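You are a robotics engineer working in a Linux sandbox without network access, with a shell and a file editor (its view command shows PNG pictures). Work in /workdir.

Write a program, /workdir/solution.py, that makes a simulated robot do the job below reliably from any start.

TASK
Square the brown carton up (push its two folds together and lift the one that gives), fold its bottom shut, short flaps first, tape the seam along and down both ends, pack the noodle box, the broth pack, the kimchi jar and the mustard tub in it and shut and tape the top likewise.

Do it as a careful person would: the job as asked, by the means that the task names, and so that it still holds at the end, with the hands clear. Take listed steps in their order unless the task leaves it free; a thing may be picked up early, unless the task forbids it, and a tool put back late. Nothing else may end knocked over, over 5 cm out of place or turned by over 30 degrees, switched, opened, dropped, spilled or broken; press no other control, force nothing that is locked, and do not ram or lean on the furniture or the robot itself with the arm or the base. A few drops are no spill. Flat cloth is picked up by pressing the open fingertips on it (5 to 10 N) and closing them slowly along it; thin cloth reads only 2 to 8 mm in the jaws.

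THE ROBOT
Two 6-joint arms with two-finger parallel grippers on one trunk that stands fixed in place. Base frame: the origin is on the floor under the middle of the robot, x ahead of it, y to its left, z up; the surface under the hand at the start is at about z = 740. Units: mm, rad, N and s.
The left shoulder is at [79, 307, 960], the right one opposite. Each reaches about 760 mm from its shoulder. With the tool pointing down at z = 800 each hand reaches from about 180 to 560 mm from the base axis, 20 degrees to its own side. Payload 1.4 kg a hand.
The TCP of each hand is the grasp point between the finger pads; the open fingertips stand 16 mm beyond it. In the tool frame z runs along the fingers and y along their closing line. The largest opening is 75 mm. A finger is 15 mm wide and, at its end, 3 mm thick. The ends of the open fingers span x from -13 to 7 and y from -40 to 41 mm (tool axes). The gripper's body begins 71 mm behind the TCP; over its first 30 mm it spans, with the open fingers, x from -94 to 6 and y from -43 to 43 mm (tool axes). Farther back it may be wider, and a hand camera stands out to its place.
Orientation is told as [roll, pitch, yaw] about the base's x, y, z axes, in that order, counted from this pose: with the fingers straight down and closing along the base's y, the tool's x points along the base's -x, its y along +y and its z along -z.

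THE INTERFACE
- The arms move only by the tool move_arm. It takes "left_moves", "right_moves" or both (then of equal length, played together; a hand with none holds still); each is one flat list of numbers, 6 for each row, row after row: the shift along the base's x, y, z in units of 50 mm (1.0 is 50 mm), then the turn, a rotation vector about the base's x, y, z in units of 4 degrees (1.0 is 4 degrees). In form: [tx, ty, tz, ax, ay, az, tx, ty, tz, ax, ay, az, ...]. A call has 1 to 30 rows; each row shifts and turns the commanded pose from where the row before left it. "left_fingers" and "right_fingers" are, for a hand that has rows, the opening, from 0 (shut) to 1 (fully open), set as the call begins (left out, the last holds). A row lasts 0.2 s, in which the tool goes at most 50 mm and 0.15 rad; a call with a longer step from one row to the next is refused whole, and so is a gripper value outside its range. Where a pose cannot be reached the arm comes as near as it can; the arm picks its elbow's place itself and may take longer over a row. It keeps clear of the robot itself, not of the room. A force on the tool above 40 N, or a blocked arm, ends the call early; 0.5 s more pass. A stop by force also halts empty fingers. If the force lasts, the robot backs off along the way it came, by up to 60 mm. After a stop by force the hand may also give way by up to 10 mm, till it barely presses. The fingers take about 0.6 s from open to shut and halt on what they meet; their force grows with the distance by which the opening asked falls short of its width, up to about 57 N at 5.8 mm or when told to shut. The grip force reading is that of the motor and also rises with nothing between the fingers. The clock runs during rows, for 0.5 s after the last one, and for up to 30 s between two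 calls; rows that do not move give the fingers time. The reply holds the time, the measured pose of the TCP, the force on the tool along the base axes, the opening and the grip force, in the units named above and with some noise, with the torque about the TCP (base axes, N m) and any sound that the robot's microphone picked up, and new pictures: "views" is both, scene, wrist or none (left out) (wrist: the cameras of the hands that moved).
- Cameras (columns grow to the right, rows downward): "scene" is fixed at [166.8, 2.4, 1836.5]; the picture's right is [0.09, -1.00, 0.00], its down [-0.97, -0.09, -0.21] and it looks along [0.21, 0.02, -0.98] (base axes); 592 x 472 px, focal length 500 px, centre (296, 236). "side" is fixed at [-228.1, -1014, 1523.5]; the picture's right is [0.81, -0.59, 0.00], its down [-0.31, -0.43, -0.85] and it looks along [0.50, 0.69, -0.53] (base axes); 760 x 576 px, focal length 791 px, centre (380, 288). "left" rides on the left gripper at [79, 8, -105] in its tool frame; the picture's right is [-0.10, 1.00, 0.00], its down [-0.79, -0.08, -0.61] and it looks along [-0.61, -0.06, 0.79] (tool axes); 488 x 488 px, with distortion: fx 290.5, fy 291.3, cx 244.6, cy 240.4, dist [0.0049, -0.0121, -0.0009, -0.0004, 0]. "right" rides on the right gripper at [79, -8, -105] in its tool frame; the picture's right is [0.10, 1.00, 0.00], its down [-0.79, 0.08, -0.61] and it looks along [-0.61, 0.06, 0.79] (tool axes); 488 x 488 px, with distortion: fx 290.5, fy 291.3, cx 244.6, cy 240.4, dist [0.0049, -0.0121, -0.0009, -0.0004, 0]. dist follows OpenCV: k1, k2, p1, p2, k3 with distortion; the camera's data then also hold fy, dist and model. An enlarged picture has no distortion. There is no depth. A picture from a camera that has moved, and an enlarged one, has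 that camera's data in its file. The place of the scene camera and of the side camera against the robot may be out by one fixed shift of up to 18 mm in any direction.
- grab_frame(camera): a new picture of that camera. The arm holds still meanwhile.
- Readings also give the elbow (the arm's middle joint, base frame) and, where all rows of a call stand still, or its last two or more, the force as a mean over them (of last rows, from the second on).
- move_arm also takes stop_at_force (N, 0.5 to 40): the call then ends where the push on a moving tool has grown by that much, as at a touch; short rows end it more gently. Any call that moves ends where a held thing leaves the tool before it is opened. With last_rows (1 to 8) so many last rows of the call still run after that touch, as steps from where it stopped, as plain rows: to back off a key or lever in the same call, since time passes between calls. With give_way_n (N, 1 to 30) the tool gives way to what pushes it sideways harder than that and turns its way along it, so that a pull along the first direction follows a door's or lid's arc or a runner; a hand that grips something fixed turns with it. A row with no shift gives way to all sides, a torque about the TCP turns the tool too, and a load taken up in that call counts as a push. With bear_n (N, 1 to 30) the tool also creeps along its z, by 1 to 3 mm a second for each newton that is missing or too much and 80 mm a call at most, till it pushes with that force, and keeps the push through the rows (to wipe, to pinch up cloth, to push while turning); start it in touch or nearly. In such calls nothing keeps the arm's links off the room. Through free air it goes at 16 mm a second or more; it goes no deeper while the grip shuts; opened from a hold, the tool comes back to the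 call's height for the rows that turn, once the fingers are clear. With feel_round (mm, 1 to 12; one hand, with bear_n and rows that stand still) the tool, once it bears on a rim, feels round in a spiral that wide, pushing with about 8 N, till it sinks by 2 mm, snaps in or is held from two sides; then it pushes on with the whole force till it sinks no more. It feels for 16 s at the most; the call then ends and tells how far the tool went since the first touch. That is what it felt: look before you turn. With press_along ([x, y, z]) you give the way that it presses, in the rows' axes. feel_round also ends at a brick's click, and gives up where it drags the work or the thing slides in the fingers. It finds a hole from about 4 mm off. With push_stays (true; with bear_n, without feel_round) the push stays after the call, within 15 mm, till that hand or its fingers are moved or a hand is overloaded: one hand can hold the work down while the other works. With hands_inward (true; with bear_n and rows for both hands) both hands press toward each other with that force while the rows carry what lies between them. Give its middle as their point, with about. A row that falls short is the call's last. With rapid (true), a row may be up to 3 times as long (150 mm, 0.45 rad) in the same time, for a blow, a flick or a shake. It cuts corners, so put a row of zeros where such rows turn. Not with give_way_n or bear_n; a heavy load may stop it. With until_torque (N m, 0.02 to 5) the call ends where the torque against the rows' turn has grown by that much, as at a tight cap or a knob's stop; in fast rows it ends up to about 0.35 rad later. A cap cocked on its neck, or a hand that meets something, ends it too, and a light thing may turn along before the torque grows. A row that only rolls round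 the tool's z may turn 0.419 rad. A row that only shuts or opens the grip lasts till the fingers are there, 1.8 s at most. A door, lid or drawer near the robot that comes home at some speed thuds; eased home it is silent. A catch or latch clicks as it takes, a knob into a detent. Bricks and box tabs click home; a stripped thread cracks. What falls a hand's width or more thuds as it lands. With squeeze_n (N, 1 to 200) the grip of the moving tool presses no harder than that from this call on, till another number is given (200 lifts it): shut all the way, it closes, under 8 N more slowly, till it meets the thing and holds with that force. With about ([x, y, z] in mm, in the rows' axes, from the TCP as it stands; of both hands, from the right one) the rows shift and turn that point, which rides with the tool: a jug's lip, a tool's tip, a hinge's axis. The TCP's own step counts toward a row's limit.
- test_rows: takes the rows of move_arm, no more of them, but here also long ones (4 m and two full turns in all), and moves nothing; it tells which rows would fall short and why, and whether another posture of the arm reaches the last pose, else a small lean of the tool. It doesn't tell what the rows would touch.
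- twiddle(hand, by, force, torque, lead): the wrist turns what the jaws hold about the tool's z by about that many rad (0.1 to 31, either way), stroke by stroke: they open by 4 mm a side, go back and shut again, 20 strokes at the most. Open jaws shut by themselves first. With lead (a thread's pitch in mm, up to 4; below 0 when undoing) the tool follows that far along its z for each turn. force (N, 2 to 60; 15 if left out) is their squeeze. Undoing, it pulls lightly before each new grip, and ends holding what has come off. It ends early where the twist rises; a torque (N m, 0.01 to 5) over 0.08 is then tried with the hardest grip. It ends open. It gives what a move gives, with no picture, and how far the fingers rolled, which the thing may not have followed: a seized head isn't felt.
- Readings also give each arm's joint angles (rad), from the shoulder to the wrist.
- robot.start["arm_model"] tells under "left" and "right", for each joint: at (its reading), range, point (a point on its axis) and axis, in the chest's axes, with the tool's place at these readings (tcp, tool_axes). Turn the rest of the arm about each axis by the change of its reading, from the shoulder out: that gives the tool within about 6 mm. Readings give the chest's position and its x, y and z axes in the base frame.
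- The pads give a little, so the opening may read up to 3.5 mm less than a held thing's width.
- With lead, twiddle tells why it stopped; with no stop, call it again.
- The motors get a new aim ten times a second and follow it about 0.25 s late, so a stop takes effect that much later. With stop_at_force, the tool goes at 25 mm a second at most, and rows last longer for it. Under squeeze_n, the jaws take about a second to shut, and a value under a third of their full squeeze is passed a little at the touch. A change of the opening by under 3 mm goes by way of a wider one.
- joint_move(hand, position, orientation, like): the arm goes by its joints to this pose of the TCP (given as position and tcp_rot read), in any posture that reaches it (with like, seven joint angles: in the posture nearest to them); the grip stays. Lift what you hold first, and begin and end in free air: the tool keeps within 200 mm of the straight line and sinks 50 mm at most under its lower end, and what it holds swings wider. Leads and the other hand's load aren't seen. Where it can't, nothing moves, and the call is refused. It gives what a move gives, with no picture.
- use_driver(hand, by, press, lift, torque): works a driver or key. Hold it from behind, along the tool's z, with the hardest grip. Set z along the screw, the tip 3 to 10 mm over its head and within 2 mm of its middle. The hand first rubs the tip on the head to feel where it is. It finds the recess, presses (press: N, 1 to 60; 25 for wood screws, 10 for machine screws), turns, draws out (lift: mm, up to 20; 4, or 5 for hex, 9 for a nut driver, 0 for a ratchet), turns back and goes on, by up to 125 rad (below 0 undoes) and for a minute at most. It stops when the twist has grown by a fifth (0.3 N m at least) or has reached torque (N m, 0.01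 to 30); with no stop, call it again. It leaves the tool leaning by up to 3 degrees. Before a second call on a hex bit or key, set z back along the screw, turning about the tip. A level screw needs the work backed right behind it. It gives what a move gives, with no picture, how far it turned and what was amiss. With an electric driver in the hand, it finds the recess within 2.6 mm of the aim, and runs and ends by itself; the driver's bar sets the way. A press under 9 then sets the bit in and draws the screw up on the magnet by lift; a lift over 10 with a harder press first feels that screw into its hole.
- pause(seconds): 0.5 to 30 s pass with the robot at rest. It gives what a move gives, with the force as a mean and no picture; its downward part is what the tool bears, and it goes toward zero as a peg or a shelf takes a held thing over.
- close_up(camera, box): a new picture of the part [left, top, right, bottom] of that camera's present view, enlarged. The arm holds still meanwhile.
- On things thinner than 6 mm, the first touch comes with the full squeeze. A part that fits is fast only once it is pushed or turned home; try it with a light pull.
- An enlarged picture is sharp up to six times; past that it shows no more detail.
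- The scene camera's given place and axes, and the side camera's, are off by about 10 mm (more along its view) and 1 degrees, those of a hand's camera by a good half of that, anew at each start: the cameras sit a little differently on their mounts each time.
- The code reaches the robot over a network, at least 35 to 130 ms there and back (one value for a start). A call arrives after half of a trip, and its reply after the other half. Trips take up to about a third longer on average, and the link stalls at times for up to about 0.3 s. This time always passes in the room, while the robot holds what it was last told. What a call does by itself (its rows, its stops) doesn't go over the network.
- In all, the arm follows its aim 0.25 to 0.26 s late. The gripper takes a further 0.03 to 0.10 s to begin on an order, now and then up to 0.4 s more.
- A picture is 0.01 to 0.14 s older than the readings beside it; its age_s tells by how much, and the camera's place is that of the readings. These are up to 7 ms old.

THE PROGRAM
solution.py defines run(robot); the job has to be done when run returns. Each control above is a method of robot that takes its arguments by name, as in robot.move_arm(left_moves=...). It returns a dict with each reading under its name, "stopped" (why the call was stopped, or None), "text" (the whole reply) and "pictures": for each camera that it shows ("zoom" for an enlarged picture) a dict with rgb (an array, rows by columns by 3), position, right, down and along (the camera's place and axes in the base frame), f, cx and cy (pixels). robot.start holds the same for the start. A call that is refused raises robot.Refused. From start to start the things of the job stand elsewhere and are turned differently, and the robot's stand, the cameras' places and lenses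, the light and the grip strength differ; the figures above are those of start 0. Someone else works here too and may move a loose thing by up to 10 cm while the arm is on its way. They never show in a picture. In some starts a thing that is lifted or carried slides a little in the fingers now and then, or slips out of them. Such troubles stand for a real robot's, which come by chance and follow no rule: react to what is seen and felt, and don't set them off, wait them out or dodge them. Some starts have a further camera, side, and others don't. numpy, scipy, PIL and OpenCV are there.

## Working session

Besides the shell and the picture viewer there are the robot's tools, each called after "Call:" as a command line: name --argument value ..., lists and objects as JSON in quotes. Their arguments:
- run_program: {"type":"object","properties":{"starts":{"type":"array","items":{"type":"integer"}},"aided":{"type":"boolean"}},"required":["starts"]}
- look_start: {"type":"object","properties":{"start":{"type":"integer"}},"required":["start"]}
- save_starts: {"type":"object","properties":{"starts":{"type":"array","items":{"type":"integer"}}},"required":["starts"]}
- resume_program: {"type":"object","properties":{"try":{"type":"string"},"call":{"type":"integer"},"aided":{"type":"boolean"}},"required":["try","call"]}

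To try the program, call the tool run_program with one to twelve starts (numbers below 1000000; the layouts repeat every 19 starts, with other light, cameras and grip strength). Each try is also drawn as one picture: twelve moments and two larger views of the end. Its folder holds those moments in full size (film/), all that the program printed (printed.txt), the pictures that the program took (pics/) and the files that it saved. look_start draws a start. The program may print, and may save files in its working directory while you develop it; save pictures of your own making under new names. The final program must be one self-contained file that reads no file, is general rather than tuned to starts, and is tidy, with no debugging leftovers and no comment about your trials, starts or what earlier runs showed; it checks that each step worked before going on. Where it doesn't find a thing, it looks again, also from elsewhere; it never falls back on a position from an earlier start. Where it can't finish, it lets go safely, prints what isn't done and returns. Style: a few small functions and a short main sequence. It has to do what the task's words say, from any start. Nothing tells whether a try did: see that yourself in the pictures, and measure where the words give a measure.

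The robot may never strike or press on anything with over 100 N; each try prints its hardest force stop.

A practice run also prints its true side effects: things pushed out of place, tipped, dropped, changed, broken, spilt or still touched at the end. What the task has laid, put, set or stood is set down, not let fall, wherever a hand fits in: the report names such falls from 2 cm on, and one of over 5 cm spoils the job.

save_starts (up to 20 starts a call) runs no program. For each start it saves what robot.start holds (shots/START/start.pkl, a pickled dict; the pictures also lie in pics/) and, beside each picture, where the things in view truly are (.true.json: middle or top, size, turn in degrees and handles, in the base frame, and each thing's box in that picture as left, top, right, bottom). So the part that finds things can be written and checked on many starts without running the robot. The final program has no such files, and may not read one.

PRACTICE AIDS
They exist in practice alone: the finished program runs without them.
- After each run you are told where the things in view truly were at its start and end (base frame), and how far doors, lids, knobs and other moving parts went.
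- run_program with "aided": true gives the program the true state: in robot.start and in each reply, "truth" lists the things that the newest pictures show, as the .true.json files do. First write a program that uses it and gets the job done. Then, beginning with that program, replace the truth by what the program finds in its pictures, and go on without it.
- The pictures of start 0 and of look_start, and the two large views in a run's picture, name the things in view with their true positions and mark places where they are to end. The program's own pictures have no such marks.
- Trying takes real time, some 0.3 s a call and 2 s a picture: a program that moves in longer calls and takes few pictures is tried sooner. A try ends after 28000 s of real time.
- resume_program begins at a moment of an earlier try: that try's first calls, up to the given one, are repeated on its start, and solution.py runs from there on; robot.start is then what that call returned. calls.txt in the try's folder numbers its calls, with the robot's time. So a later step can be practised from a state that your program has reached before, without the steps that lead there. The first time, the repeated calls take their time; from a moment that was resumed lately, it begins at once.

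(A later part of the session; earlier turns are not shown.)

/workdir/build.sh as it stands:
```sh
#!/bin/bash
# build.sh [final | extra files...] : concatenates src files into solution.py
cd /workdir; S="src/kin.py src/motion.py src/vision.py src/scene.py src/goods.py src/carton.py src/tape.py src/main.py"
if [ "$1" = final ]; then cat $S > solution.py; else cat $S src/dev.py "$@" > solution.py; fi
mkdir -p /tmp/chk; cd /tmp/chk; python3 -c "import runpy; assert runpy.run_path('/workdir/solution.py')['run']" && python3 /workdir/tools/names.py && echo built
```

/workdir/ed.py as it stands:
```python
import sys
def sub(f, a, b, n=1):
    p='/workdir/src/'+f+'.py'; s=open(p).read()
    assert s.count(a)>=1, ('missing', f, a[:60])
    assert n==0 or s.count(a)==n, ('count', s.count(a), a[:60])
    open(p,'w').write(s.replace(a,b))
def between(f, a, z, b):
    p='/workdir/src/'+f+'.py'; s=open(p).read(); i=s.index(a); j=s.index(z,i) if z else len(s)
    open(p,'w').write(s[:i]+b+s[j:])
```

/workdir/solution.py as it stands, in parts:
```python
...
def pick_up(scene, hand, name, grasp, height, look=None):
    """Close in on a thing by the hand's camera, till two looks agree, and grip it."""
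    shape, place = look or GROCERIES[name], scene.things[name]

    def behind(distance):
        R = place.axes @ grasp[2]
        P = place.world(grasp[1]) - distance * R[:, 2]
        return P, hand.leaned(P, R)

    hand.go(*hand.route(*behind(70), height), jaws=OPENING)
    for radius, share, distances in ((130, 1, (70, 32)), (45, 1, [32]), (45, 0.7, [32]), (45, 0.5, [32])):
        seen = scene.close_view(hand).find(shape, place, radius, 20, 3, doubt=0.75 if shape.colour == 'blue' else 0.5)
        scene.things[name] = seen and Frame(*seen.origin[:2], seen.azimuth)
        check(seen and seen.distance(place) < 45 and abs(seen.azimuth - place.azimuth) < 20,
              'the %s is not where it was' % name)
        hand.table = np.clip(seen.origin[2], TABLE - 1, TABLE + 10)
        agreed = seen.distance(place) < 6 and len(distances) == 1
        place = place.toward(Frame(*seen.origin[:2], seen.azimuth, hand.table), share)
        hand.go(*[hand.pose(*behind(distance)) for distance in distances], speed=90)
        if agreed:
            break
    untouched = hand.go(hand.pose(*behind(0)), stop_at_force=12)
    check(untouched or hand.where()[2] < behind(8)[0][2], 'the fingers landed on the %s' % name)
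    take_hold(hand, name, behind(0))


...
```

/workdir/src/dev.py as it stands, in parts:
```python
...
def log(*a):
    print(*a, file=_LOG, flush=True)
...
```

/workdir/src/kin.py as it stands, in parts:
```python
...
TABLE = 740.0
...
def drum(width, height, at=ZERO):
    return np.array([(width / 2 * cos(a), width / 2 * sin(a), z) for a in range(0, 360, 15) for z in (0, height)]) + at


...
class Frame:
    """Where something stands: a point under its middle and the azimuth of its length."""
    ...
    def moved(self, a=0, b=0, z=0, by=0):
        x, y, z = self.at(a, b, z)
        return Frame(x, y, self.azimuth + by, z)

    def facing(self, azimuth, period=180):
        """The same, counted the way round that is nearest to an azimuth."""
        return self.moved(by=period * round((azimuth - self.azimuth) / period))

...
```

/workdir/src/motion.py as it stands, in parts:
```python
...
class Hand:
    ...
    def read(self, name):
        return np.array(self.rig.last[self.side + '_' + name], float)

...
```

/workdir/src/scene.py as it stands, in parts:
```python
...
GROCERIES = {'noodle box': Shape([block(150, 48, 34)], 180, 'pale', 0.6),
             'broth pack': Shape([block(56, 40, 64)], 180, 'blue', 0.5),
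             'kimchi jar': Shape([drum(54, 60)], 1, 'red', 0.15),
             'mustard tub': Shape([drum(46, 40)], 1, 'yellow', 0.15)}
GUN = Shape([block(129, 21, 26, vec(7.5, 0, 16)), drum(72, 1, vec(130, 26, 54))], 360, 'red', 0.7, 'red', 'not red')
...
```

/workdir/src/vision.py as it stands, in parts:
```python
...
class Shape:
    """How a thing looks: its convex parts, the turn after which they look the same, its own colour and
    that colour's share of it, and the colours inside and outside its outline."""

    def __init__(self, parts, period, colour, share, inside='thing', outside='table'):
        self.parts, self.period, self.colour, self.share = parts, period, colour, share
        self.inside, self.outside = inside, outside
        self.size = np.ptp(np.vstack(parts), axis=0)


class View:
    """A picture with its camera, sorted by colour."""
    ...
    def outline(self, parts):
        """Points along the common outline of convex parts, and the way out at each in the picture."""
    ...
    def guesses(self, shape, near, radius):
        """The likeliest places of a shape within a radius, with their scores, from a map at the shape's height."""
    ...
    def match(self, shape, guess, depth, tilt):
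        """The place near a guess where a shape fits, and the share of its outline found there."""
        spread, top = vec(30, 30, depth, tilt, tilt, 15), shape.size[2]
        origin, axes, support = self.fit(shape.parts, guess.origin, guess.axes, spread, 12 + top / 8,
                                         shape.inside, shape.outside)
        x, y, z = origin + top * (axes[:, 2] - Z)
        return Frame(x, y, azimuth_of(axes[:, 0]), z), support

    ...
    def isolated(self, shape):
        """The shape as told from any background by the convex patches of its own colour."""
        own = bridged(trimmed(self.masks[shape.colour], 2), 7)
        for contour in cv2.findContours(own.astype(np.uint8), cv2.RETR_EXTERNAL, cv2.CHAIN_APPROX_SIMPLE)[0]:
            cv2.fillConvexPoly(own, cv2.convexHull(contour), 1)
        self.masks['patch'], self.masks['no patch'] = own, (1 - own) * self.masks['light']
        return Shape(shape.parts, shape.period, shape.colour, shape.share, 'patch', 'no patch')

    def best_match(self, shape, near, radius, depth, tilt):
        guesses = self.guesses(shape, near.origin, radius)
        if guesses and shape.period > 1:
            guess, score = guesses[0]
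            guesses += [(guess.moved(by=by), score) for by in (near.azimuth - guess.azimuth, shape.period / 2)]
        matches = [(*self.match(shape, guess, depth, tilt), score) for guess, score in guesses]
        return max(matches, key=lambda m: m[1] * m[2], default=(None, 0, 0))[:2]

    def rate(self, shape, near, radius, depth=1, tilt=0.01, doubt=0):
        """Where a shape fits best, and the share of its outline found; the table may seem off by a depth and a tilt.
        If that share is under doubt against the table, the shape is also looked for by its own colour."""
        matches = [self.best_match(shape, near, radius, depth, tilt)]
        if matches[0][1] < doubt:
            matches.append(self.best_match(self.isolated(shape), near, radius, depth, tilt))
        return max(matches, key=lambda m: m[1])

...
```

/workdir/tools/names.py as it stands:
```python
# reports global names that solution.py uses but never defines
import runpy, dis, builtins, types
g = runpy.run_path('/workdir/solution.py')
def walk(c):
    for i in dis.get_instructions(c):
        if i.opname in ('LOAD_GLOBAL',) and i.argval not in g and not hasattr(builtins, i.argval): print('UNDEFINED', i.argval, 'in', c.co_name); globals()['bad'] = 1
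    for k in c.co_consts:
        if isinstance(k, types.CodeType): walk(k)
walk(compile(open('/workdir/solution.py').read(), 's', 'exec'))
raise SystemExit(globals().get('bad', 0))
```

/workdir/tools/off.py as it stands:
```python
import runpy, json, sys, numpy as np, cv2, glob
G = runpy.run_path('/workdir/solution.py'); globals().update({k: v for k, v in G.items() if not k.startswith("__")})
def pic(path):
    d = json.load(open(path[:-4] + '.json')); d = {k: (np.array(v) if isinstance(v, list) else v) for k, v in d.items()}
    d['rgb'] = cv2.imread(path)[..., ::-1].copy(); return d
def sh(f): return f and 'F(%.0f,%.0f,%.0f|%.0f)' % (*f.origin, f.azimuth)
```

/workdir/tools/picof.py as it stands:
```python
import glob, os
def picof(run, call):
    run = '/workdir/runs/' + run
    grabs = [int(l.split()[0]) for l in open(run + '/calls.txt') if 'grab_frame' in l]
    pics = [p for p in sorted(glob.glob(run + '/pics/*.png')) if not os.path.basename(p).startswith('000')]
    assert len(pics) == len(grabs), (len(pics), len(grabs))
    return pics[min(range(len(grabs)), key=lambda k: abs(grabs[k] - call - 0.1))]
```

View /workdir/view/a.png

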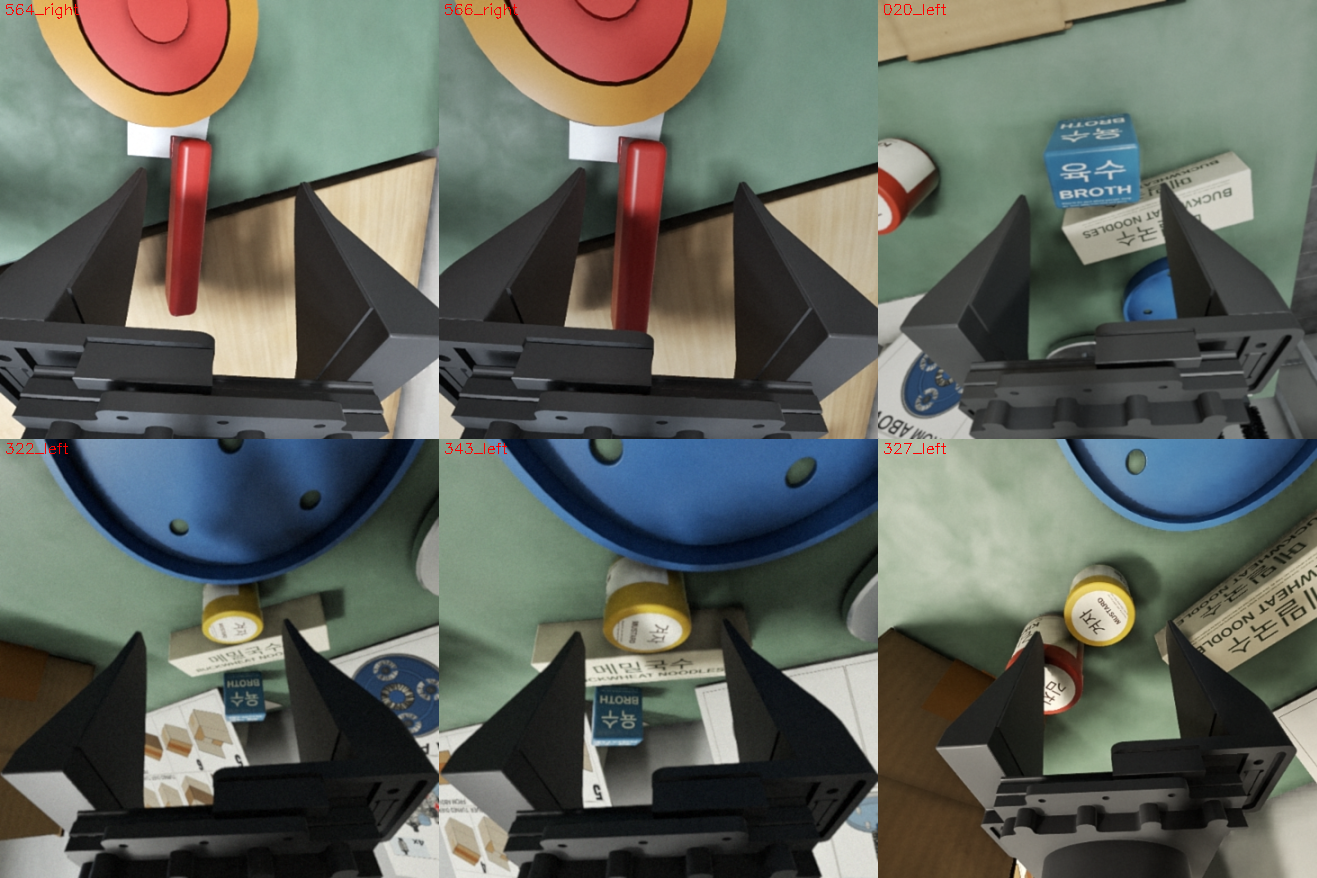

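```bash
cd /workdir && ./build.sh final && cat > /tmp/t1.py <<'E'
exec(open('/workdir/tools/off.py').read()); exec(open('/workdir/tools/picof.py').read())
def cands(v, shape, near, radius):
    gs = v.guesses(shape, near.origin, radius)
    if gs and shape.period > 1:
        g, s = gs[0]; gs += [(g.moved(by=by), s) for by in (near.azimuth - g.azimuth, shape.period / 2)]
    gs += [(near, 1)]
    return ' '.join('%s %.2f*%.2f;' % (sh(f), su, s) for g, s in gs for f, su in [v.match(shape, g, 20, 3)])
for run, call, shape, near, r in [('087_start109', 523, GUN, Frame(543,-565,73), 130), ('087_start109', 546, GUN, Frame(543,-565,73), 130), ('087_start109', 569, GUN, Frame(543,-565,73), 130),
    ('087_start108', 16, GROCERIES['broth pack'], Frame(422,93,-11), 45), ('087_start107', 286, GROCERIES['mustard tub'], Frame(508,185), 130), ('087_start107', 295, GROCERIES['mustard tub'], Frame(508,185), 130),
    ('087_start107', 304, GROCERIES['mustard tub'], Frame(508,185), 130),('087_start107', 306, GROCERIES['mustard tub'], Frame(527,176), 45), ('087_start107', 308, GROCERIES['mustard tub'], Frame(527,176), 45)]:
    v = View(pic(picof(run, call)))
    print(run, call, cands(v, shape, near, r)); 
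    if shape is not GUN: print('    iso', cands(v, v.isolated(shape), near, r))
E
python3 /tmp/t1.py
```

```text
built
087_start109 523 F(544,-551,754|74) 0.76*0.47; F(583,-442,742|-112) 0.19*0.16; F(544,-551,754|74) 0.76*0.47; F(549,-537,752|-106) 0.77*0.47; F(544,-551,754|74) 0.76*1.00;
087_start109 546 F(543,-553,754|74) 0.76*0.47; F(582,-441,747|-112) 0.18*0.16; F(543,-553,754|74) 0.76*0.47; F(549,-539,751|-107) 0.78*0.47; F(543,-553,754|74) 0.76*1.00;
087_start109 569 F(544,-550,754|74) 0.76*0.48; F(583,-439,746|-111) 0.22*0.16; F(544,-550,754|74) 0.76*0.48; F(549,-536,752|-106) 0.78*0.48; F(544,-550,754|74) 0.76*1.00;
087_start108 16 F(425,90,735|-11) 0.72*0.85; F(425,90,735|169) 0.72*0.53; F(417,82,780|88) 0.76*0.36; F(425,90,735|-11) 0.72*0.85; F(418,83,779|86) 0.78*0.85; F(425,90,735|-11) 0.72*1.00;
    iso F(415,55,773|79) 0.50*0.99; F(447,106,695|78) 0.67*0.56; F(425,91,733|169) 1.05*0.43; F(425,91,732|-11) 1.05*0.99; F(425,91,732|169) 1.05*0.99; F(425,91,732|-11) 1.05*1.00;
087_start107 286 F(508,176,740|0) 0.36*0.55; F(530,98,753|0) 0.51*0.44; F(504,179,740|2) 0.34*0.44; F(507,177,740|0) 0.34*1.00;
    iso F(524,162,739|-1) 0.40*0.74; F(508,176,749|-1) 0.58*0.61; F(514,171,745|-2) 0.56*0.53; F(506,177,749|-0) 0.57*1.00;
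087_start107 295 F(500,184,746|1) 0.44*0.59; F(499,193,789|1) 0.36*0.24; F(500,185,746|0) 0.44*0.20; F(500,184,746|1) 0.44*1.00;
    iso F(501,184,745|1) 0.48*0.70; F(501,184,745|1) 0.47*0.26; F(501,184,745|-2) 0.46*0.25; F(501,184,745|1) 0.47*1.00;
087_start107 304 F(499,180,773|-0) 0.40*0.55; F(505,178,751|-0) 0.44*0.45; F(507,177,749|-1) 0.38*0.43; F(499,180,773|-0) 0.40*1.00;
    iso F(522,173,743|-0) 0.51*0.66; F(553,150,727|-0) 0.46*0.60; F(554,156,727|0) 0.47*0.44; F(516,175,745|-0) 0.47*1.00;
087_start107 306 F(500,180,766|-1) 0.47*0.54; F(499,180,766|-1) 0.48*0.41; F(501,180,766|-1) 0.43*0.35; F(501,180,766|-2) 0.44*1.00;
    iso F(527,171,737|-0) 0.58*0.66; F(547,166,729|-0) 0.55*0.55; F(524,172,738|-1) 0.57*0.48; F(527,171,737|0) 0.55*1.00;
087_start107 308 F(498,181,766|-1) 0.51*0.58; F(501,179,749|-0) 0.46*0.43; F(498,181,766|-1) 0.53*0.39; F(499,181,765|2) 0.51*1.00;
    iso F(518,174,738|-1) 0.52*0.70; F(534,171,731|0) 0.53*0.58; F(533,171,732|0) 0.54*0.43; F(534,171,731|0) 0.55*1.00;
```

```bash
cd /workdir && grep -n "def drum" -A6 src/kin.py && cat > /tmp/t2.py <<'E'
exec(open('/workdir/tools/off.py').read()); exec(open('/workdir/tools/picof.py').read())
import re, time
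rows = []
for run in sorted(glob.glob('/workdir/runs/087_*')):
    if '109' in run: continue
    for l in open(run + '/log.txt'):
        m = re.match(r' *\d+#(\d+) +wrist (mustard|kimchi).*?F\((.*?),(.*?),(.*?)\|.*?\) ([\d.]+) +true \(\[(.*?), (.*?),', l)
        if m: rows.append((os.path.basename(run), int(m[1]), m[2], *map(float, m.groups()[2:])))
print(len(rows))
for run, call, kind, x, y, z, sup, tx, ty in rows[::3] + [r for r in rows if r[6] < 0.7]:
    shape = GROCERIES['mustard tub' if kind == 'mustard' else 'kimchi jar']; v = View(pic(picof(run, call))); near = Frame(tx + 5, ty - 5)
    f, s = v.best_match(shape, near, 60, 20, 3)
    iso = v.isolated(shape); out = []
    d, _, h = shape.size
    for lid in (7, 11):
        sh2 = Shape([drum(d, lid, (h - lid) * Z)], 1, shape.colour, shape.share, 'patch', 'no patch'); sh2.size = shape.size
        g, t = v.best_match(sh2, near, 60, 20, 3)
        out.append('%s %.2f' % (np.round(g.origin - f.origin), t) if g and f else None)
    print(run[-5:], call, kind[:3], 'whole-true', f and np.round(f.origin - (tx, ty, 740)), '%.2f' % s, 'lid-whole', out, flush=True)
E
timeout 200 python3 /tmp/t2.py
```

```text
86:def drum(width, height, at=ZERO):
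87-    return np.array([(width / 2 * cos(a), width / 2 * sin(a), z) for a in range(0, 360, 15) for z in (0, height)]) + at
88-
89-
90-def grid(length, width, step):
91-    """Level offsets of up to a length and a width either way."""
92-    return np.array(list(product(np.arange(-length, length + 0.1, step), np.arange(-width, width + 0.1, step), [0])))
127
rt101 335 kim whole-true [ -0.  -0. -10.] 1.24 lid-whole ['[-5.  1.  2.] 1.12', '[-0.  1. -1.] 1.06']
rt101 353 kim whole-true [ 4. -7.  8.] 1.27 lid-whole ['[-0. -0. -1.] 0.84', '[-1. -0. -2.] 0.85']
rt101 395 mus whole-true [-1. 11. 13.] 1.23 lid-whole ['[0. 1. 1.] 1.06', '[ 1. -0. -0.] 1.06']
rt102 17 kim whole-true [ 2. -9.  8.] 1.20 lid-whole ['[-0. -1. -2.] 0.85', '[-1. -1. -3.] 0.88']
rt102 341 kim whole-true [ 7. 15.  5.] 1.33 lid-whole ['[-1. -0. -2.] 1.00', '[-2.  1. -4.] 1.00']
rt102 361 mus whole-true [ 3. -6.  4.] 1.12 lid-whole ['[2. 2. 3.] 0.84', '[1. 2. 2.] 0.87']
rt106 31 kim whole-true [-11. -12.  16.] 0.80 lid-whole ['[ 2.  0. -4.] 0.97', '[ 3.  0. -5.] 0.97']
rt106 317 kim whole-true [-5. -3.  8.] 1.01 lid-whole ['[-0.  1. -0.] 1.19', '[ 1.  1. -1.] 1.18']
rt106 348 mus whole-true [-1. -7.  5.] 1.00 lid-whole ['[-5.  1.  7.] 1.02', '[-3.  1.  5.] 1.02']
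rt106 366 mus whole-true [-3.  3.  7.] 1.24 lid-whole ['[ 3. -1.  2.] 0.80', '[ 1. -1.  0.] 0.86']
rt107 31 mus whole-true [  8. -15.   5.] 0.98 lid-whole ['[-18.   4.  10.] 0.96', '[-13.   3.   8.] 0.97']
rt107 271 kim whole-true [  1. -11.   3.] 0.71 lid-whole ['[-2.  1.  1.] 1.02', '[-1.  1. -0.] 1.02']
rt107 295 mus whole-true [-2. -5.  6.] 0.43 lid-whole ['[ 0.  0. -0.] 0.62', '[ 1. -0. -1.] 0.63']
rt107 308 mus whole-true [-4. -8. 26.] 0.50 lid-whole ['[-15.  14.  -9.] 0.76', '[ -7.   7. -14.] 0.70']
rt107 406 kim whole-true [-2. -3.  4.] 0.97 lid-whole ['[-1.  1.  1.] 1.00', '[0. 1. 0.] 1.08']
rt107 437 mus whole-true [  0. -15.  10.] 1.13 lid-whole ['[-5.  8.  3.] 0.67', '[-1.  2.  0.] 0.65']
rt107 455 mus whole-true [-5.  2. -2.] 1.02 lid-whole ['[ 3. -2.  5.] 0.91', '[ 3. -2.  4.] 0.90']
rt108 344 kim whole-true [ 6. -9.  4.] 1.16 lid-whole ['[ 1. -1. -0.] 1.00', '[-1. -0. -2.] 1.00']
rt108 363 mus whole-true [-5.  1. -2.] 0.88 lid-whole ['[1. 1. 1.] 0.93', '[ 0. -0. -1.] 0.97']
rt110 31 kim whole-true [-7.  6.  8.] 1.31 lid-whole ['[ 1.  1. -3.] 1.04', '[ 1.  1. -4.] 1.09']
rt110 324 kim whole-true [-6.  5.  6.] 1.30 lid-whole ['[ 1.  1. -2.] 0.95', '[ 1.  1. -2.] 0.96']
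rt110 355 mus whole-true [-7.  4.  6.] 0.96 lid-whole ['[-1.  1.  2.] 0.96', '[ 1.  1. -0.] 0.96']
rt110 372 mus whole-true [-6. 10.  4.] 1.03 lid-whole ['[-2.  4.  5.] 0.85', '[-1.  3.  4.] 0.86']
rt111 31 kim whole-true [-6.  0. 12.] 0.76 lid-whole ['[ 2.  0. -4.] 1.03', '[ 3.  0. -6.] 0.96']
rt111 355 kim whole-true [-6. 13.  4.] 1.13 lid-whole ['[ 0.  1. -1.] 0.97', '[ 1.  1. -2.] 1.00']
rt112 30 kim whole-true [-10.  -2.   2.] 1.17 lid-whole ['[ 1.  1. -3.] 1.10', '[ 3.  0. -4.] 1.07']
rt112 306 kim whole-true [-7. -4. -1.] 1.15 lid-whole ['[ 1.  1. -1.] 1.07', '[ 2.  0. -3.] 1.06']
rt112 349 mus whole-true [-10.  -7.  -1.] 1.03 lid-whole ['[-2.  1.  4.] 0.89', '[-2.  1.  3.] 0.90']
rt112 366 mus whole-true [ 5.  1. -1.] 1.10 lid-whole ['[-3.  4.  5.] 0.83', '[-2.  3.  5.] 0.87']
rt113 394 kim whole-true [-7. -1.  3.] 1.17 lid-whole ['[ 0.  1. -1.] 1.10', '[ 2.  0. -3.] 1.04']
rt113 412 kim whole-true [-10.  19.  12.] 1.21 lid-whole ['[-0. -0. -1.] 1.00', '[-1.  0. -2.] 1.00']
rt113 445 mus whole-true [-6. 23. 10.] 1.16 lid-whole ['[ 3. -3.  5.] 0.79', '[ 2. -3.  4.] 0.81']
rt208 18 kim whole-true [-0. -1.  3.] 1.31 lid-whole ['[ 0.  1. -2.] 1.03', '[ 2.  0. -3.] 0.96']
rt208 351 kim whole-true [-18.  25.   7.] 1.05 lid-whole ['[ 2. -3.  2.] 0.92', '[ 1. -2.  0.] 0.93']
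rt208 371 mus whole-true [-5.  3. -0.] 0.90 lid-whole ['[1. 1. 0.] 1.01', '[ 0. -1. -1.] 0.99']
art95 29 mus whole-true [21.  1. -7.] 0.87 lid-whole ['[-15.   2.   6.] 0.68', '[-12.   2.   5.] 0.76']
art95 46 kim whole-true [ 5.  2. -9.] 1.03 lid-whole ['[-1.  0. -1.] 1.07', '[ 1.  1. -3.] 1.01']
art95 291 mus whole-true [  9.  -6. -15.] 0.98 lid-whole ['[-3.  5.  9.] 1.06', '[-2.  3.  6.] 1.04']
art95 306 mus whole-true [  4.   8. -13.] 0.87 lid-whole ['[-3. -4.  6.] 0.89', '[-2. -3.  5.] 0.92']
art95 349 kim whole-true [  2. -11.   1.] 0.73 lid-whole ['[ 1.  2. -4.] 0.71', '[ 1.  0. -5.] 0.79']
art95 432 kim whole-true [  6. -18.  -4.] 1.15 lid-whole ['[-0.  3. -3.] 0.64', '[ 1.  0. -4.] 0.69']
art95 463 mus whole-true [ 13.  -4. -11.] 1.03 lid-whole ['[-8.  4.  9.] 0.75', '[-7.  4.  9.] 0.79']
art95 481 mus whole-true [ 1. 11.  7.] 1.18 lid-whole ['[ 3. -3.  4.] 1.00', '[ 1. -2.  2.] 1.00']
rt107 286 mus whole-true [ 29. -92.  12.] 0.53 lid-whole ['[-43.  98.   7.] 0.68', '[-40.  95.   5.] 0.85']
rt107 295 mus whole-true [-2. -5.  6.] 0.43 lid-whole ['[ 0.  0. -0.] 0.62', '[ 1. -0. -1.] 0.63']
rt107 304 mus whole-true [-3. -9. 33.] 0.40 lid-whole ['[-21.  14. -10.] 0.70', '[ -7.   5. -17.] 0.76']
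rt107 306 mus whole-true [-2. -9. 26.] 0.45 lid-whole ['[-23.  17.  -7.] 0.81', '[-13.  10. -11.] 0.80']
rt107 308 mus whole-true [-4. -8. 26.] 0.50 lid-whole ['[-15.  14.  -9.] 0.76', '[ -7.   7. -14.] 0.70']
rt107 310 mus whole-true [-2. -8. 27.] 0.47 lid-whole ['[-26.  18.  -5.] 0.79', '[-16.  11.  -9.] 0.83']
rt111 33 kim whole-true [-6. -1.  9.] 0.67 lid-whole ['[ 4.  0. -5.] 0.78', '[ 4.  0. -6.] 0.75']
art95 31 mus whole-true [19.  1. -5.] 0.67 lid-whole ['[-18.   1.   4.] 0.77', '[-7.  1.  1.] 0.83']
art95 276 kim whole-true [ 6. -7. -9.] 0.70 lid-whole ['[-1.  2. -0.] 1.03', '[ 1.  0. -3.] 1.12']
art95 336 mus whole-true [ 10.  -4. -11.] 0.66 lid-whole ['[-5.  3.  4.] 0.80', '[-3.  2.  2.] 0.80']
art95 351 kim whole-true [  1. -15.  -2.] 0.65 lid-whole ['[ 1.  2. -2.] 0.66', '[ 1.  0. -3.] 0.74']
```

```bash
cd /workdir && python3 - <<'E'
exec(open('/workdir/ed.py').read())
sub('vision', '''    """How a thing looks: its convex parts, the turn after which they look the same, its own colour and
    that colour's share of it, and the colours inside and outside its outline."""

    def __init__(self, parts, period, colour, share, inside='thing', outside='table'):
        self.parts, self.period, self.colour, self.share = parts, period, colour, share
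        self.inside, self.outside = inside, outside
''', '''    """How a thing looks: its convex parts, the turn after which they look the same, its own colour and that
    colour's share of it, the colours inside and outside its outline, and the parts that bear its own colour."""

    def __init__(self, parts, period, colour, share, inside='thing', outside='table', coloured=None):
        self.parts, self.period, self.colour, self.share = parts, period, colour, share
        self.inside, self.outside, self.coloured = inside, outside, coloured or parts
''')
sub('vision', '''        return Shape(shape.parts, shape.period, shape.colour, shape.share, 'patch', 'no patch')
''', '''        patches = Shape(shape.coloured, shape.period, shape.colour, shape.share, 'patch', 'no patch')
        patches.size = shape.size
        return patches
''')
sub('vision', '''    def best_match(self, shape, near, radius, depth, tilt):
        guesses = self.guesses(shape, near.origin, radius)
''', '''    def best_match(self, shape, near, radius, depth, tilt):
        """Of about equal fits, the one that stands on the table and is turned as expected."""
        def merit(frame, support, score):
            turned = abs(frame.facing(near.azimuth, shape.period).azimuth - near.azimuth)
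            return support * score * (1 - turned / 1800) * (1 - abs(frame.origin[2] - TABLE) / 300)

        guesses = self.guesses(shape, near.origin, radius)
''')
sub('vision', "return max(matches, key=lambda m: m[1] * m[2], default=(None, 0, 0))[:2]", "return max(matches, key=lambda match: merit(*match), default=(None, 0, 0))[:2]")
sub('vision', "return max(matches, key=lambda m: m[1])", "return max(matches, key=lambda match: match[1])")
sub('scene', "Shape([drum(54, 60)], 1, 'red', 0.15)", "Shape([drum(54, 60)], 1, 'red', 0.15, coloured=[drum(54, 11, 49 * Z)])")
sub('scene', "Shape([drum(46, 40)], 1, 'yellow', 0.15)", "Shape([drum(46, 40)], 1, 'yellow', 0.15, coloured=[drum(46, 11, 29 * Z)])")
sub('goods', "doubt=0.75 if shape.colour == 'blue' else 0.5)", "doubt=0.5 if shape.colour == 'pale' else 0.75)")
E
./build.sh final && cat > /tmp/t3.py <<'E'
exec(open('/workdir/tools/off.py').read()); exec(open('/workdir/tools/picof.py').read())
import re
K = {'mustard': GROCERIES['mustard tub'], 'kimchi j': GROCERIES['kimchi jar'], 'broth pa': GROCERIES['broth pack'], 'noodle b': GROCERIES['noodle box'], 'red tape': GUN}
n = 0
for run in sorted(glob.glob('/workdir/runs/087_*'))[int(sys.argv[1])::2]:
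    off = 0
    for l in open(run + '/log.txt'):
        if 'seize' in l and 'Refused' in l: off += 1
        m = re.match(r' *\d+#(\d+) +wrist (mustard|kimchi j|broth pa|noodle b|red tape).*?F\((.*?),(.*?),(.*?)\|(.*?)\) ([\d.]+) +true \(\[(.*?), (.*?),.*?\], (.*?),', l)
        if not m: continue
        call = int(m[1]) - off; shape = K[m[2]]; x, y, z, az, sup, tx, ty, taz = map(float, m.groups()[2:])
        if sup > 0.85 and call % 3: continue
        v = View(pic(picof(os.path.basename(run), call))); near = Frame(tx + 5, ty - 5, taz + 3); n += 1
        f, s = v.rate(shape, near, 60 if shape is not GUN else 130, 20, 3, doubt=0 if shape is GUN else 0.5 if shape.colour == 'pale' else 0.75)
        da = f and f.facing(taz, shape.period).azimuth - taz
        if not f or np.hypot(f.origin[0]-tx, f.origin[1]-ty) > 22 or abs(da) > 7 or s < 0.6 or abs(f.origin[2]-740) > 20: print(run[-5:], call, m[2], 'was', (x-tx, y-ty, z-740, az, sup), 'now', f and np.round(f.origin - (tx, ty, 740)), da and round(da), '%.2f' % s, flush=True)
print(n)
E
(timeout 150 python3 /tmp/t3.py 0 > /tmp/o0 &  timeout 150 python3 /tmp/t3.py 1 > /tmp/o1; wait); cat /tmp/o0 /tmp/o1; grep -n -B4 -A3 "a short flap would not" runs/087_start109/log.txt | cut -c1-200 | head -20; grep -n -i "force\b.*stop\|stopped" runs/087_start1{09,12}/moves.txt | cut -c1-200 | head
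```

```text
built
rt208 12 red tape was (17.0, -20.0, 15.0, 13.0, 1.08) now [ 14. -20.  14.] 0 1.06
rt208 150 red tape was (-7.0, -28.0, 11.0, 41.0, 0.95) now [ -4. -26.  10.] 0 0.94
rt208 300 noodle b was (-9.0, 24.0, 11.0, 165.0, 1.13) now [-11.  25.   8.] 0 1.13
rt208 318 broth pa was (-15.0, 25.0, 5.0, 106.0, 0.81) now [-17.  24.   2.] -3 0.80
rt208 320 broth pa was (-16.0, 22.0, 2.0, 106.0, 0.84) now [-18.  21.  -0.] -2 0.84
rt208 351 kimchi j was (-21.0, 25.0, 9.0, 3.0, 1.02) now [-18.  25.   7.] 0 1.05
rt208 387 mustard was (-19.0, 23.0, 6.0, 1.0, 1.16) now [-17.  23.   4.] 0 1.16
rt208 432 red tape was (-5.0, -27.0, 11.0, 41.0, 0.93) now [ -3. -25.  10.] 0 0.93
rt208 438 red tape was (-9.0, -27.0, 10.0, 41.0, 0.92) now [ -8. -25.   9.] 0 0.93
81
rt109 33 broth pa was (16.0, -23.0, 2.0, 141.0, 1.12) now [ 15. -22.  -0.] 3 1.12
rt111 322 broth pa was (4.0, 1.0, 9.0, 76.0, 0.76) now [ 4.  7. 13.] 8 0.76
rt113 129 red tape was (-3.0, -19.0, 8.0, 13.0, 0.98) now [ -7. -22.   9.] 0 0.98
rt113 138 red tape was (-2.0, -28.0, 14.0, 41.0, 0.94) now [ -0. -25.  16.] 0 0.94
rt113 142 red tape was (-6.0, -27.0, 13.0, 41.0, 0.84) now [ -3. -23.  15.] 0 0.84
rt113 225 red tape was (-3.0, -27.0, 13.0, 43.0, 0.89) now [  0. -24.  15.] 1 0.89
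rt113 231 red tape was (-7.0, -26.0, 13.0, 42.0, 0.85) now [ -2. -23.  15.] 0 0.85
rt113 360 noodle b was (-8.0, 22.0, 9.0, 14.0, 1.21) now [-14.  22.  10.] 0 1.22
rt113 495 red tape was (-4.0, -26.0, 11.0, 43.0, 0.94) now [ -0. -23.  14.] 0 0.94
rt113 499 red tape was (-6.0, -26.0, 12.0, 42.0, 0.84) now [ -3. -23.  15.] -1 0.84
art95 321 broth pa was (-8.0, -11.0, -15.0, 84.0, 0.92) now [ -6. -17. -28.] -1 0.94
art95 398 broth pa was (-3.0, -4.0, -9.0, 86.0, 0.85) now [ -0. -10. -22.] 2 0.87
119
27-180#84 ======== SAVED step 2
28-202#94 stand_up 187.00 -> None 
29-207#96 find_carton (,,,) (,,,) -> F(397,-158,740|89) h262 misfit 1.9 14.0 rW=79
30-209#97 ======== SAVED step 3
31:232#102 fold_short_flaps 187.00 FAILED Failed a short flap would not go in
32-248#112 back_off  -> None 
33-248#113 find_carton  -> F(395,-149,740|95) h262 misfit 4.6 rW=88 rB=74
34-278#120 find_carton (,,,) -> F(394,-137,740|95) h262 misfit 1.4 rW=88 rB=96
runs/087_start109/moves.txt:13: 43#20 move_aside l tip[401 139 863] F[ 0 -1  0] w0 stopped in row 7 (left hand): the held thing left the tool; the commanded pose is now the measured one 
runs/087_start109/moves.txt:53:139#67 shift r tip[ 401 -281  751] F[-0  0  0] w0 stopped in row 13 (right hand): TOUCH; the co BOX[409 -92 746  89] rW=2 lW=2
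runs/087_start109/moves.txt:81:220#100 fold_short_flaps l tip[396 -88 953] F[ 0  6 16] w49 | r tip[ 389 -218  941] F[-2 -5 14] w49 stopped in row 1 (left hand): the force on the tool passed its limit 
runs/087_start109/moves.txt:277:693#331 fetch r tip[336 157 898] F[-2 -3 -0] w28 stopped in row 8 (right hand): the held thing left the tool; the commanded pose is now the measured one 
runs/087_start109/moves.txt:389:1063#477 tape r tip[ 457 -442 1031] F[-1  1 -1] w0 ROLLER[-129   30  207] stopped in row 11 (right hand): the held thing left the tool; the commanded pose is now the me
runs/087_start112/moves.txt:49:136#61 shift r tip[ 377 -322  752] F[-1 -0  0] w0 stopped in row 10 (right hand): TOUCH; the co BOX[ 389 -134  746   86] rW=2 lW=2
runs/087_start112/moves.txt:419:1042#498 _traced_play r tip[ 593 -326  899] F[ 3  0 -0] w75 stopped in row 2 (right hand): the force on the tool passed its limit at 40 N (the readings are from after t
runs/087_start112/moves.txt:420:1042#498 photograph_ends r tip[ 593 -326  899] F[ 3  0 -0] w75 stopped in row 2 (right hand): the force on the tool passed its limit at 40 N (the readings are from afte
```

```bash
cd /workdir && cat src/carton.py
```

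```text
# ---------------------------------------------------------------- making the carton

def choose_station(scene):
    """Where the carton is to stand: between the table's edge and the leaflet, clear of the gun, and within reach."""
    def x_of(line):
        return line.origin[0] + (line.origin[1] + 150) * line.along[1]

    x = max(x_of(scene.edge) + 125, np.clip(x_of(scene.leaflet) - 150, 370, 400))
    reach = SHOULDER['left'][1] - np.sqrt(580 ** 2 - (x - SHOULDER['left'][0]) ** 2)
    scene.station = Frame(x, max(reach, scene.carton.origin[1] - 20, scene.gun.home.world(Gun.ROLL)[1] + 260), 90)


def drag(scene, goal):
    """Slide the flat carton to a goal, with a fingertip of each hand pressing on it."""
    rig, flat = scene.rig, scene.carton
    spots = {hand: vec(125 * hand.sign, np.clip((flat.at(125 * hand.sign)[0] - 340) / -flat.across[0], -105, 0), 9)
             for hand in rig.hands}

    def on_card(hand, share, lift, pull=0):
        P, ahead = (flat.toward(goal, k).world(spots[hand]) + lift * Z for k in (share, share + 0.1))
        R = hand.leaned(P, aim(slant(hand.outward(P), 15 * (hand.sign > 0)), -hand.outward(P)))
        return hand.pose(P, R, pull * unit(ahead - P))

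    rig.gather(on_card, (0, 130), 0, 0)
    rig.both(on_card, (0, 16))
    rig.both(on_card, *[(0, 16)] * 14, *[(k / 6, 16, 3.5) for k in range(7)], (1, 16),
             speed=75, bear_n=6, press_along=DOWNWARD)
    rig.play({hand: [(hand.p + 40 * Z, hand.R)] for hand in rig.hands})
    rig.sync()
    rig.both(on_card, (1, 130))
    scene.carton = goal


def lay_ready(scene):
    """Make room round the flat carton and lay it straight before the station."""
    x, y, _ = scene.station.origin
    goal = Frame(x, max(scene.carton.origin[1], y - 105, scene.gun.home.world(Gun.ROLL)[1] + 322), 90)
    for _ in range(4):
        flat = scene.carton
        left, near, _ = goal.local(flat.origin)
        ready = -14 < left < 28 and abs(near) < 24 and abs(flat.azimuth - 90) < 6
        end = flat if ready else goal
        fold = end.moved(FLAT.size[0] / 2)
        swept = [Zone(flat.toward(end, k / 3), *FLAT.size[:2], margin=15) for k in range(4)]
        opened = [Zone(fold.moved(b=-25), 150, 190), Zone(fold.moved(-sidestep(scene, end)), 210, 290)]
        clear(scene, swept + opened + [turning_zone(scene)], within=0 if ready else 8)
        if ready:
            return scene.carton
        drag(scene, goal.moved(4))
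        scene.find_carton()
    raise Failed('the flat carton would not slide into place')


def sidestep(scene, flat):
    """How far the carton is pulled to the right while it opens."""
    return np.clip(flat.origin[1] + SHORT / 2 - scene.station.origin[1], 0, 90)


def opening(hand, fold, R, side, deg, squeeze, down=0, ahead=0):
    """The aim that holds the carton's right fold, which lay at fold, opened by an angle."""
    P = fold + SHORT * ((cos(2) - cos(deg)) * side + (sin(deg) - sin(2)) * Z)
    diagonal = unit((LONG + SHORT * cos(deg)) * side - SHORT * sin(deg) * Z)
    return hand.pose(P, R, squeeze * diagonal - down * Z + ahead * side)


def pry(hand, post, table, R, side):
    """Push the right fold toward the post and lift it till it gives; gives where it lay.
    Pushed too low, the carton rises shut; too high, the finger slips over the fold."""
    def advance(*angles, speed=40):
        hand.go(*[opening(hand, fold, R, side, deg, np.interp(deg, (20, 40), (22, 7))) for deg in angles], speed=speed)
        return (hand.where() - fold) @ side

    height, step, last = 9.0, 2.2, 0
    for _ in range(6):
        hand.settle(table + height * Z, R)
        while (post - hand.where()) @ side > 392:
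            hand.touch(((post - hand.where()) @ side - 345) * side, 3)
        fold = hand.where()
        held = (post - fold) @ side > 355 and advance(2) < 32 and advance(4, 7, 12, 20, speed=20) < 50
        if held and advance(25, 30, 35, 40, 45) > 46:
            return fold
        table = table + ((post - table) @ side - 402) * side
        if held:
            advance(35, 25, 15, 8, 2)
        else:
            hand.go(hand.pose(hand.where() + 20 * Z, R), hand.pose(table + 45 * Z, R), speed=100)
        way = 1 if held else -1
        step /= 2 if way == -last else 1
        height, last = height + way * step, way
    raise Failed('neither fold would give')


def square_up(scene):
    """The left hand stands as a post at one fold; the right one pushes the other fold against it and lifts it."""
    flat, rig = lay_ready(scene), scene.rig
    left, right, side = rig.left, rig.right, flat.along
    axes = {hand: aim(-0.3 * flat.across - 0.38 * hand.sign * side - 0.85 * Z, flat.across) for hand in rig.hands}

    def beside(hand, height):
        return hand.pose(flat.at(hand.sign * (FLAT.size[0] / 2 + 17), 0, height), axes[hand])

    def opened(*how):
        return opening(right, fold, axes[right], side, *how)

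    rig.gather(beside, [150], 4, 0)
    rig.both(beside, [24])
    table = right.lower(40, 5)
    right.leave(20 * Z)
    left.lower(40, 5)
    post = left.lower(15, 15, push_stays=True)
    check(max(table[2], post[2]) < TABLE + 22, 'the fingers did not meet the table')
    fold = pry(right, post, table, axes[right], side)
    right.go(*[opened(deg, 7) for deg in range(50, 71, 5)], speed=60)
    left.leave(20 * Z)
    step = -sidestep(scene, flat) * side
    rig.play({hand: [(hand.p + step, hand.R)] for hand in rig.hands}, speed=60)
    fold = fold + step
    right.go(*[opened(deg, 5, (deg - 70) * 0.4) for deg in range(75, 91, 5)], speed=60)
    left.leave(25 * side + 40 * Z)
    left.shift(100 * side + 120 * Z)
    right.go(*[opened(deg, 0, 8 - (deg - 90) / 12.5, (140 - deg) / 20) for deg in range(95, 136, 5)], speed=60)
    for deg in (140, 145):
        if right.read('force')[2] < 17:
            right.go(opened(deg, 0, 4), speed=60)
    rig.pause(8)
    right.go(*[opened(deg, 0, np.interp(deg, (90, 135), (0, 5))) for deg in range(140, 89, -5)], speed=60)
    right.leave(60 * Z - 30 * side)
    scene.carton = Frame(*(fold + (SHORT + LONG / 2) * side)[:2], flat.azimuth)


def stand_up(scene, height):
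    """Pinch the lying carton's upper near flap and stand the carton on its far end, at the station."""
    clear(scene, [turning_zone(scene)])
    hand, tube, half = scene.rig.left, scene.carton, (height + FLAP) / 2
    first, last = tube.origin + half * X, scene.station.origin - OUTER_SHORT / 2 * X

    def axes(pitch):
        ahead = turn(Y, pitch) @ X
        return aim(ahead - Y, ahead + Y)

    def tipped(share, body, pitch, lift):
        hinge = first + share * (last - first) + turn(Y, body) @ vec(-height, 0, 155) + lift * Z
        pinch = hinge - 52 * turn(Y, pitch) @ X + np.interp(body, (60, 80), (45, 58)) * Y
        return hand.pose(pinch, axes(pitch), point=TCP)

    P, back = tube.at(45, half, 155) + turn(Y, 45) @ vec(15, 0, 19), -60 * axes(45)[:, 2]
    hand.go(*hand.route(P + back, axes(45), P[2] + 70, TCP), jaws=OPENING)
    hand.go(hand.pose(P, axes(45), point=TCP), speed=100)
    hand.go(tipped(0, 8, 45, 0), jaws=0, speed=70, squeeze_n=200)
    hand.go(tipped(0.36, 20, 45, 8), tipped(0.7, 35, 48, 20), tipped(1, 55, 68, 20), speed=120)
    hand.go(tipped(1, 60, 72, 0), tipped(1, 70, 78, -1), tipped(1, 80, 81, -1), tipped(1, 90, 84, 0), speed=70)
    hand.grip(38)
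    hand.leave(-70 * hand.R[:, 2])
    hand.go(*hand.rise(TABLE + height + FLAP + 30))
    scene.carton = scene.station


def fold_short_flaps(scene, height):
    """Each hand bends a short flap far past level and holds it there, so that it springs back to about level."""
    rig, top = scene.rig, scene.carton.moved(z=height)

    def on_flap(hand, deg, r=56):
        out = hand.sign * top.along
        normal = cos(deg) * out + sin(deg) * Z
        P = top.at(hand.sign * (LONG / 2 - r * sin(deg)), 0, r * cos(deg) - CARD) + 8 * normal
        lean, ahead = np.interp(deg, (0, 90, 135, 160), (42, 40, 30, 18)), np.interp(deg, (-25, 40), (12, 3))
        z = slant(-out, lean, -top.across, ahead)
        return hand.pose(P, aim(z, out), -np.interp(deg, (-5, 15), (0, 3)) * normal)

    rig.gather(on_flap, (-30, 115), 49, 49)
    rig.both(on_flap, (-30, 62), [0], [20], [40], [65], [90], speed=80)
    rig.both(on_flap, [110], [130], [145], [156], stop_at_force=22)
    rig.pause(8)
    depth = max(top.local(hand.where())[2] for hand in rig.hands)
    rig.both(on_flap, [145], [130], [110], [90], [45], (10, 110), (-20, 130), speed=120)
    check(depth < -35, 'a short flap would not go in')
    scene.find_carton(folded(height, 0, 0) + folded(height, -8, -8))


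def fold_long_flaps(scene, height):
    """Each hand in turn bends a long flap level, so that it stays leaning in, while the other backs the carton up."""
    turn_to(scene, height, 90, 6, leeway=6)
    rig, top = scene.rig, scene.carton.moved(z=height)
    steps = (-7, 56), (0, 56, 3), (15, 55, 6), (42, 50, 6), (48, 30, 6), (46, 8, 7), (45, -3, 8)

    def on_flap(hand, inward, above, force=0, away=0):
        out, deg = -hand.sign * top.across, azimuth_of((abs(above), max(inward + 7, 0)))
        P = top.at(z=above) + (SHORT / 2 - inward) * out + away * (top.along if hand.sign > 0 else Z / 3)
        if hand.sign > 0:
            P = P + max(-7 - inward, 0) * out
            z = slant(-top.along, np.interp(deg, (0, 90), (64, 50)), out, np.interp(deg, (0, 60), (3, -10)))
        else:
            z = slant(-out, np.interp(deg, (0, 60), (38 if above > 0 else 32, 50)))
        return hand.pose(P, aim(z, top.across), -force * (cos(deg) * out + sin(deg) * Z))

    rig.gather(on_flap, (-35, 70, 0, 150), 0, OPENING)
    for hand, other, low, aside in ((rig.right, rig.left, 16, 30), (rig.left, rig.right, -18, 0)):
        rig.play({hand: [on_flap(hand, -30, 56)],
                  other: [on_flap(other, -25, z, 0, aside) for z in (56, low)]}, speed=150)
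        rig.play({hand: [on_flap(hand, *step) for step in steps],
                  other: [on_flap(other, -7, low, force, aside) for force in (0, 3, 4.5, 3, 1, 0, 0)]}, speed=60)
        rig.pause(3)
        reached = top.local(hand.where())[2]
        rig.play({hand: [on_flap(hand, *step) for step in ((40, 30, 2), (25, 55), (5, 80), (-25, 80))],
                  other: [on_flap(other, -25, z, 0, aside) for z in (low, 56, 80)]}, speed=120)
        check(reached < 27, 'a long flap would not go down')
    rig.both(on_flap, (-10, 110, 0, 100))
    found = scene.find_carton(folded(height, 49, 49), folded(height, 0, 49), folded(height, 49, 0))
    check(abs(top.local(found.origin)[1]) < 35, 'a long flap would not give')


def swivel(scene, height, goal, force):
    """Squeeze the carton's ends between the fingertips and turn it on the table to a goal."""
    clear(scene, [turning_zone(scene)])
    rig, start = scene.rig, scene.carton

    def at_end(hand, share, gap, push=0, z=-25):
        box = start.toward(goal, share)
        lean, ahead = (31, 15) if hand.sign > 0 else np.array([25, 22]) + (box.azimuth - 90) / 55 * vec(-7.5, 30)
        fingers = slant(-hand.sign * box.along, lean, -box.across, ahead)
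        R = turn(fingers, 25 * (hand.sign > 0)) @ aim(fingers, box.across)
        return hand.pose(box.at(hand.sign * (116 + gap), 0, height + z), R, -hand.sign * push * box.along)

    rig.gather(at_end, (0, 45, 0, 90), 0, 0)
    rig.squeeze(at_end, [0], [[k / 6] for k in range(1, 7)], force, 90)
    rig.both(at_end, (1, 45, 0, 90))
    scene.carton = goal


def turn_to(scene, height, azimuth, force, leeway=0):
    """Bring the carton onto the station at an azimuth; each new try allows a little more."""
    goal = scene.station.moved(by=azimuth - 90)
    for k in range(leeway, leeway + 5):
        off = azimuth - scene.carton.azimuth
        if scene.carton.distance(goal) < 18 + 3 * k and abs(off) < 3.5 + k:
            return
        if k < leeway + 4:
            attempt(scene, swivel, height, goal.moved(by=np.clip(off, -2, 2)), force)
            scene.find_carton()
    raise Failed('the carton would not turn')


def lay_down(scene):
    """Lift the carton by two fingertips near its near wall, so that it swings onto its far wall, and set it down."""
    turn_to(scene, UPTURNED, 91, 6)
    rig, box = scene.rig, scene.carton

    def pivot(hand, share, across, z, pitch, gap, push):
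        place = box.toward(scene.station, share)
        ahead = cos(pitch) * -place.across - sin(pitch) * Z
        fingers = cos(36) * ahead - hand.sign * sin(36) * place.along
        R = turn(fingers, -25 * hand.sign) @ aim(fingers, np.cross(place.along, ahead))
        return hand.pose(place.at(hand.sign * (116 + gap), across, z), R, -hand.sign * push * place.along)

    rig.gather(pivot, (0, 20, 250, 55, 45, 0), 0, 0)
    steps = [(0, 17, 161, 64), (0.5, 24, 186, 78), (1, 20, 174, 88),
             (1, 18, 136, 88), (1, 0, 120, 95), (1, -22, 99, 100)]
    rig.squeeze(pivot, (0, 20, 132, 55), steps, 10, 80)
    rig.both(pivot, (1, -22, 250, 75, 50, 0))
    scene.carton = scene.station.moved(b=25)


def turn_over(scene):
    """Lay the carton on its side and stand it on its taped bottom, as far as the camera shows that to be needed."""
    on_side, on_end = lying(UPRIGHT), standing(UPRIGHT + FLAP)
    for _ in range(2 * TRIES + 1):
        if scene.state is on_side:
            if abs(scene.carton.azimuth - 90) > 14:
                turn_to(scene, OUTER_SHORT, 90, 6, leeway=7)
            attempt(scene, stand_up, UPRIGHT)
            scene.find_carton(on_end, on_side)
        elif scene.is_shut():
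            attempt(scene, lay_down)
            scene.find_carton(on_side, on_end)
        else:
            return
    raise Failed('the carton would not turn over')
```

```bash
cd /workdir && ./build.sh final && cp -r src old/src_088; awk 'length > 120' solution.py | wc -l
```

```text
built
0
```

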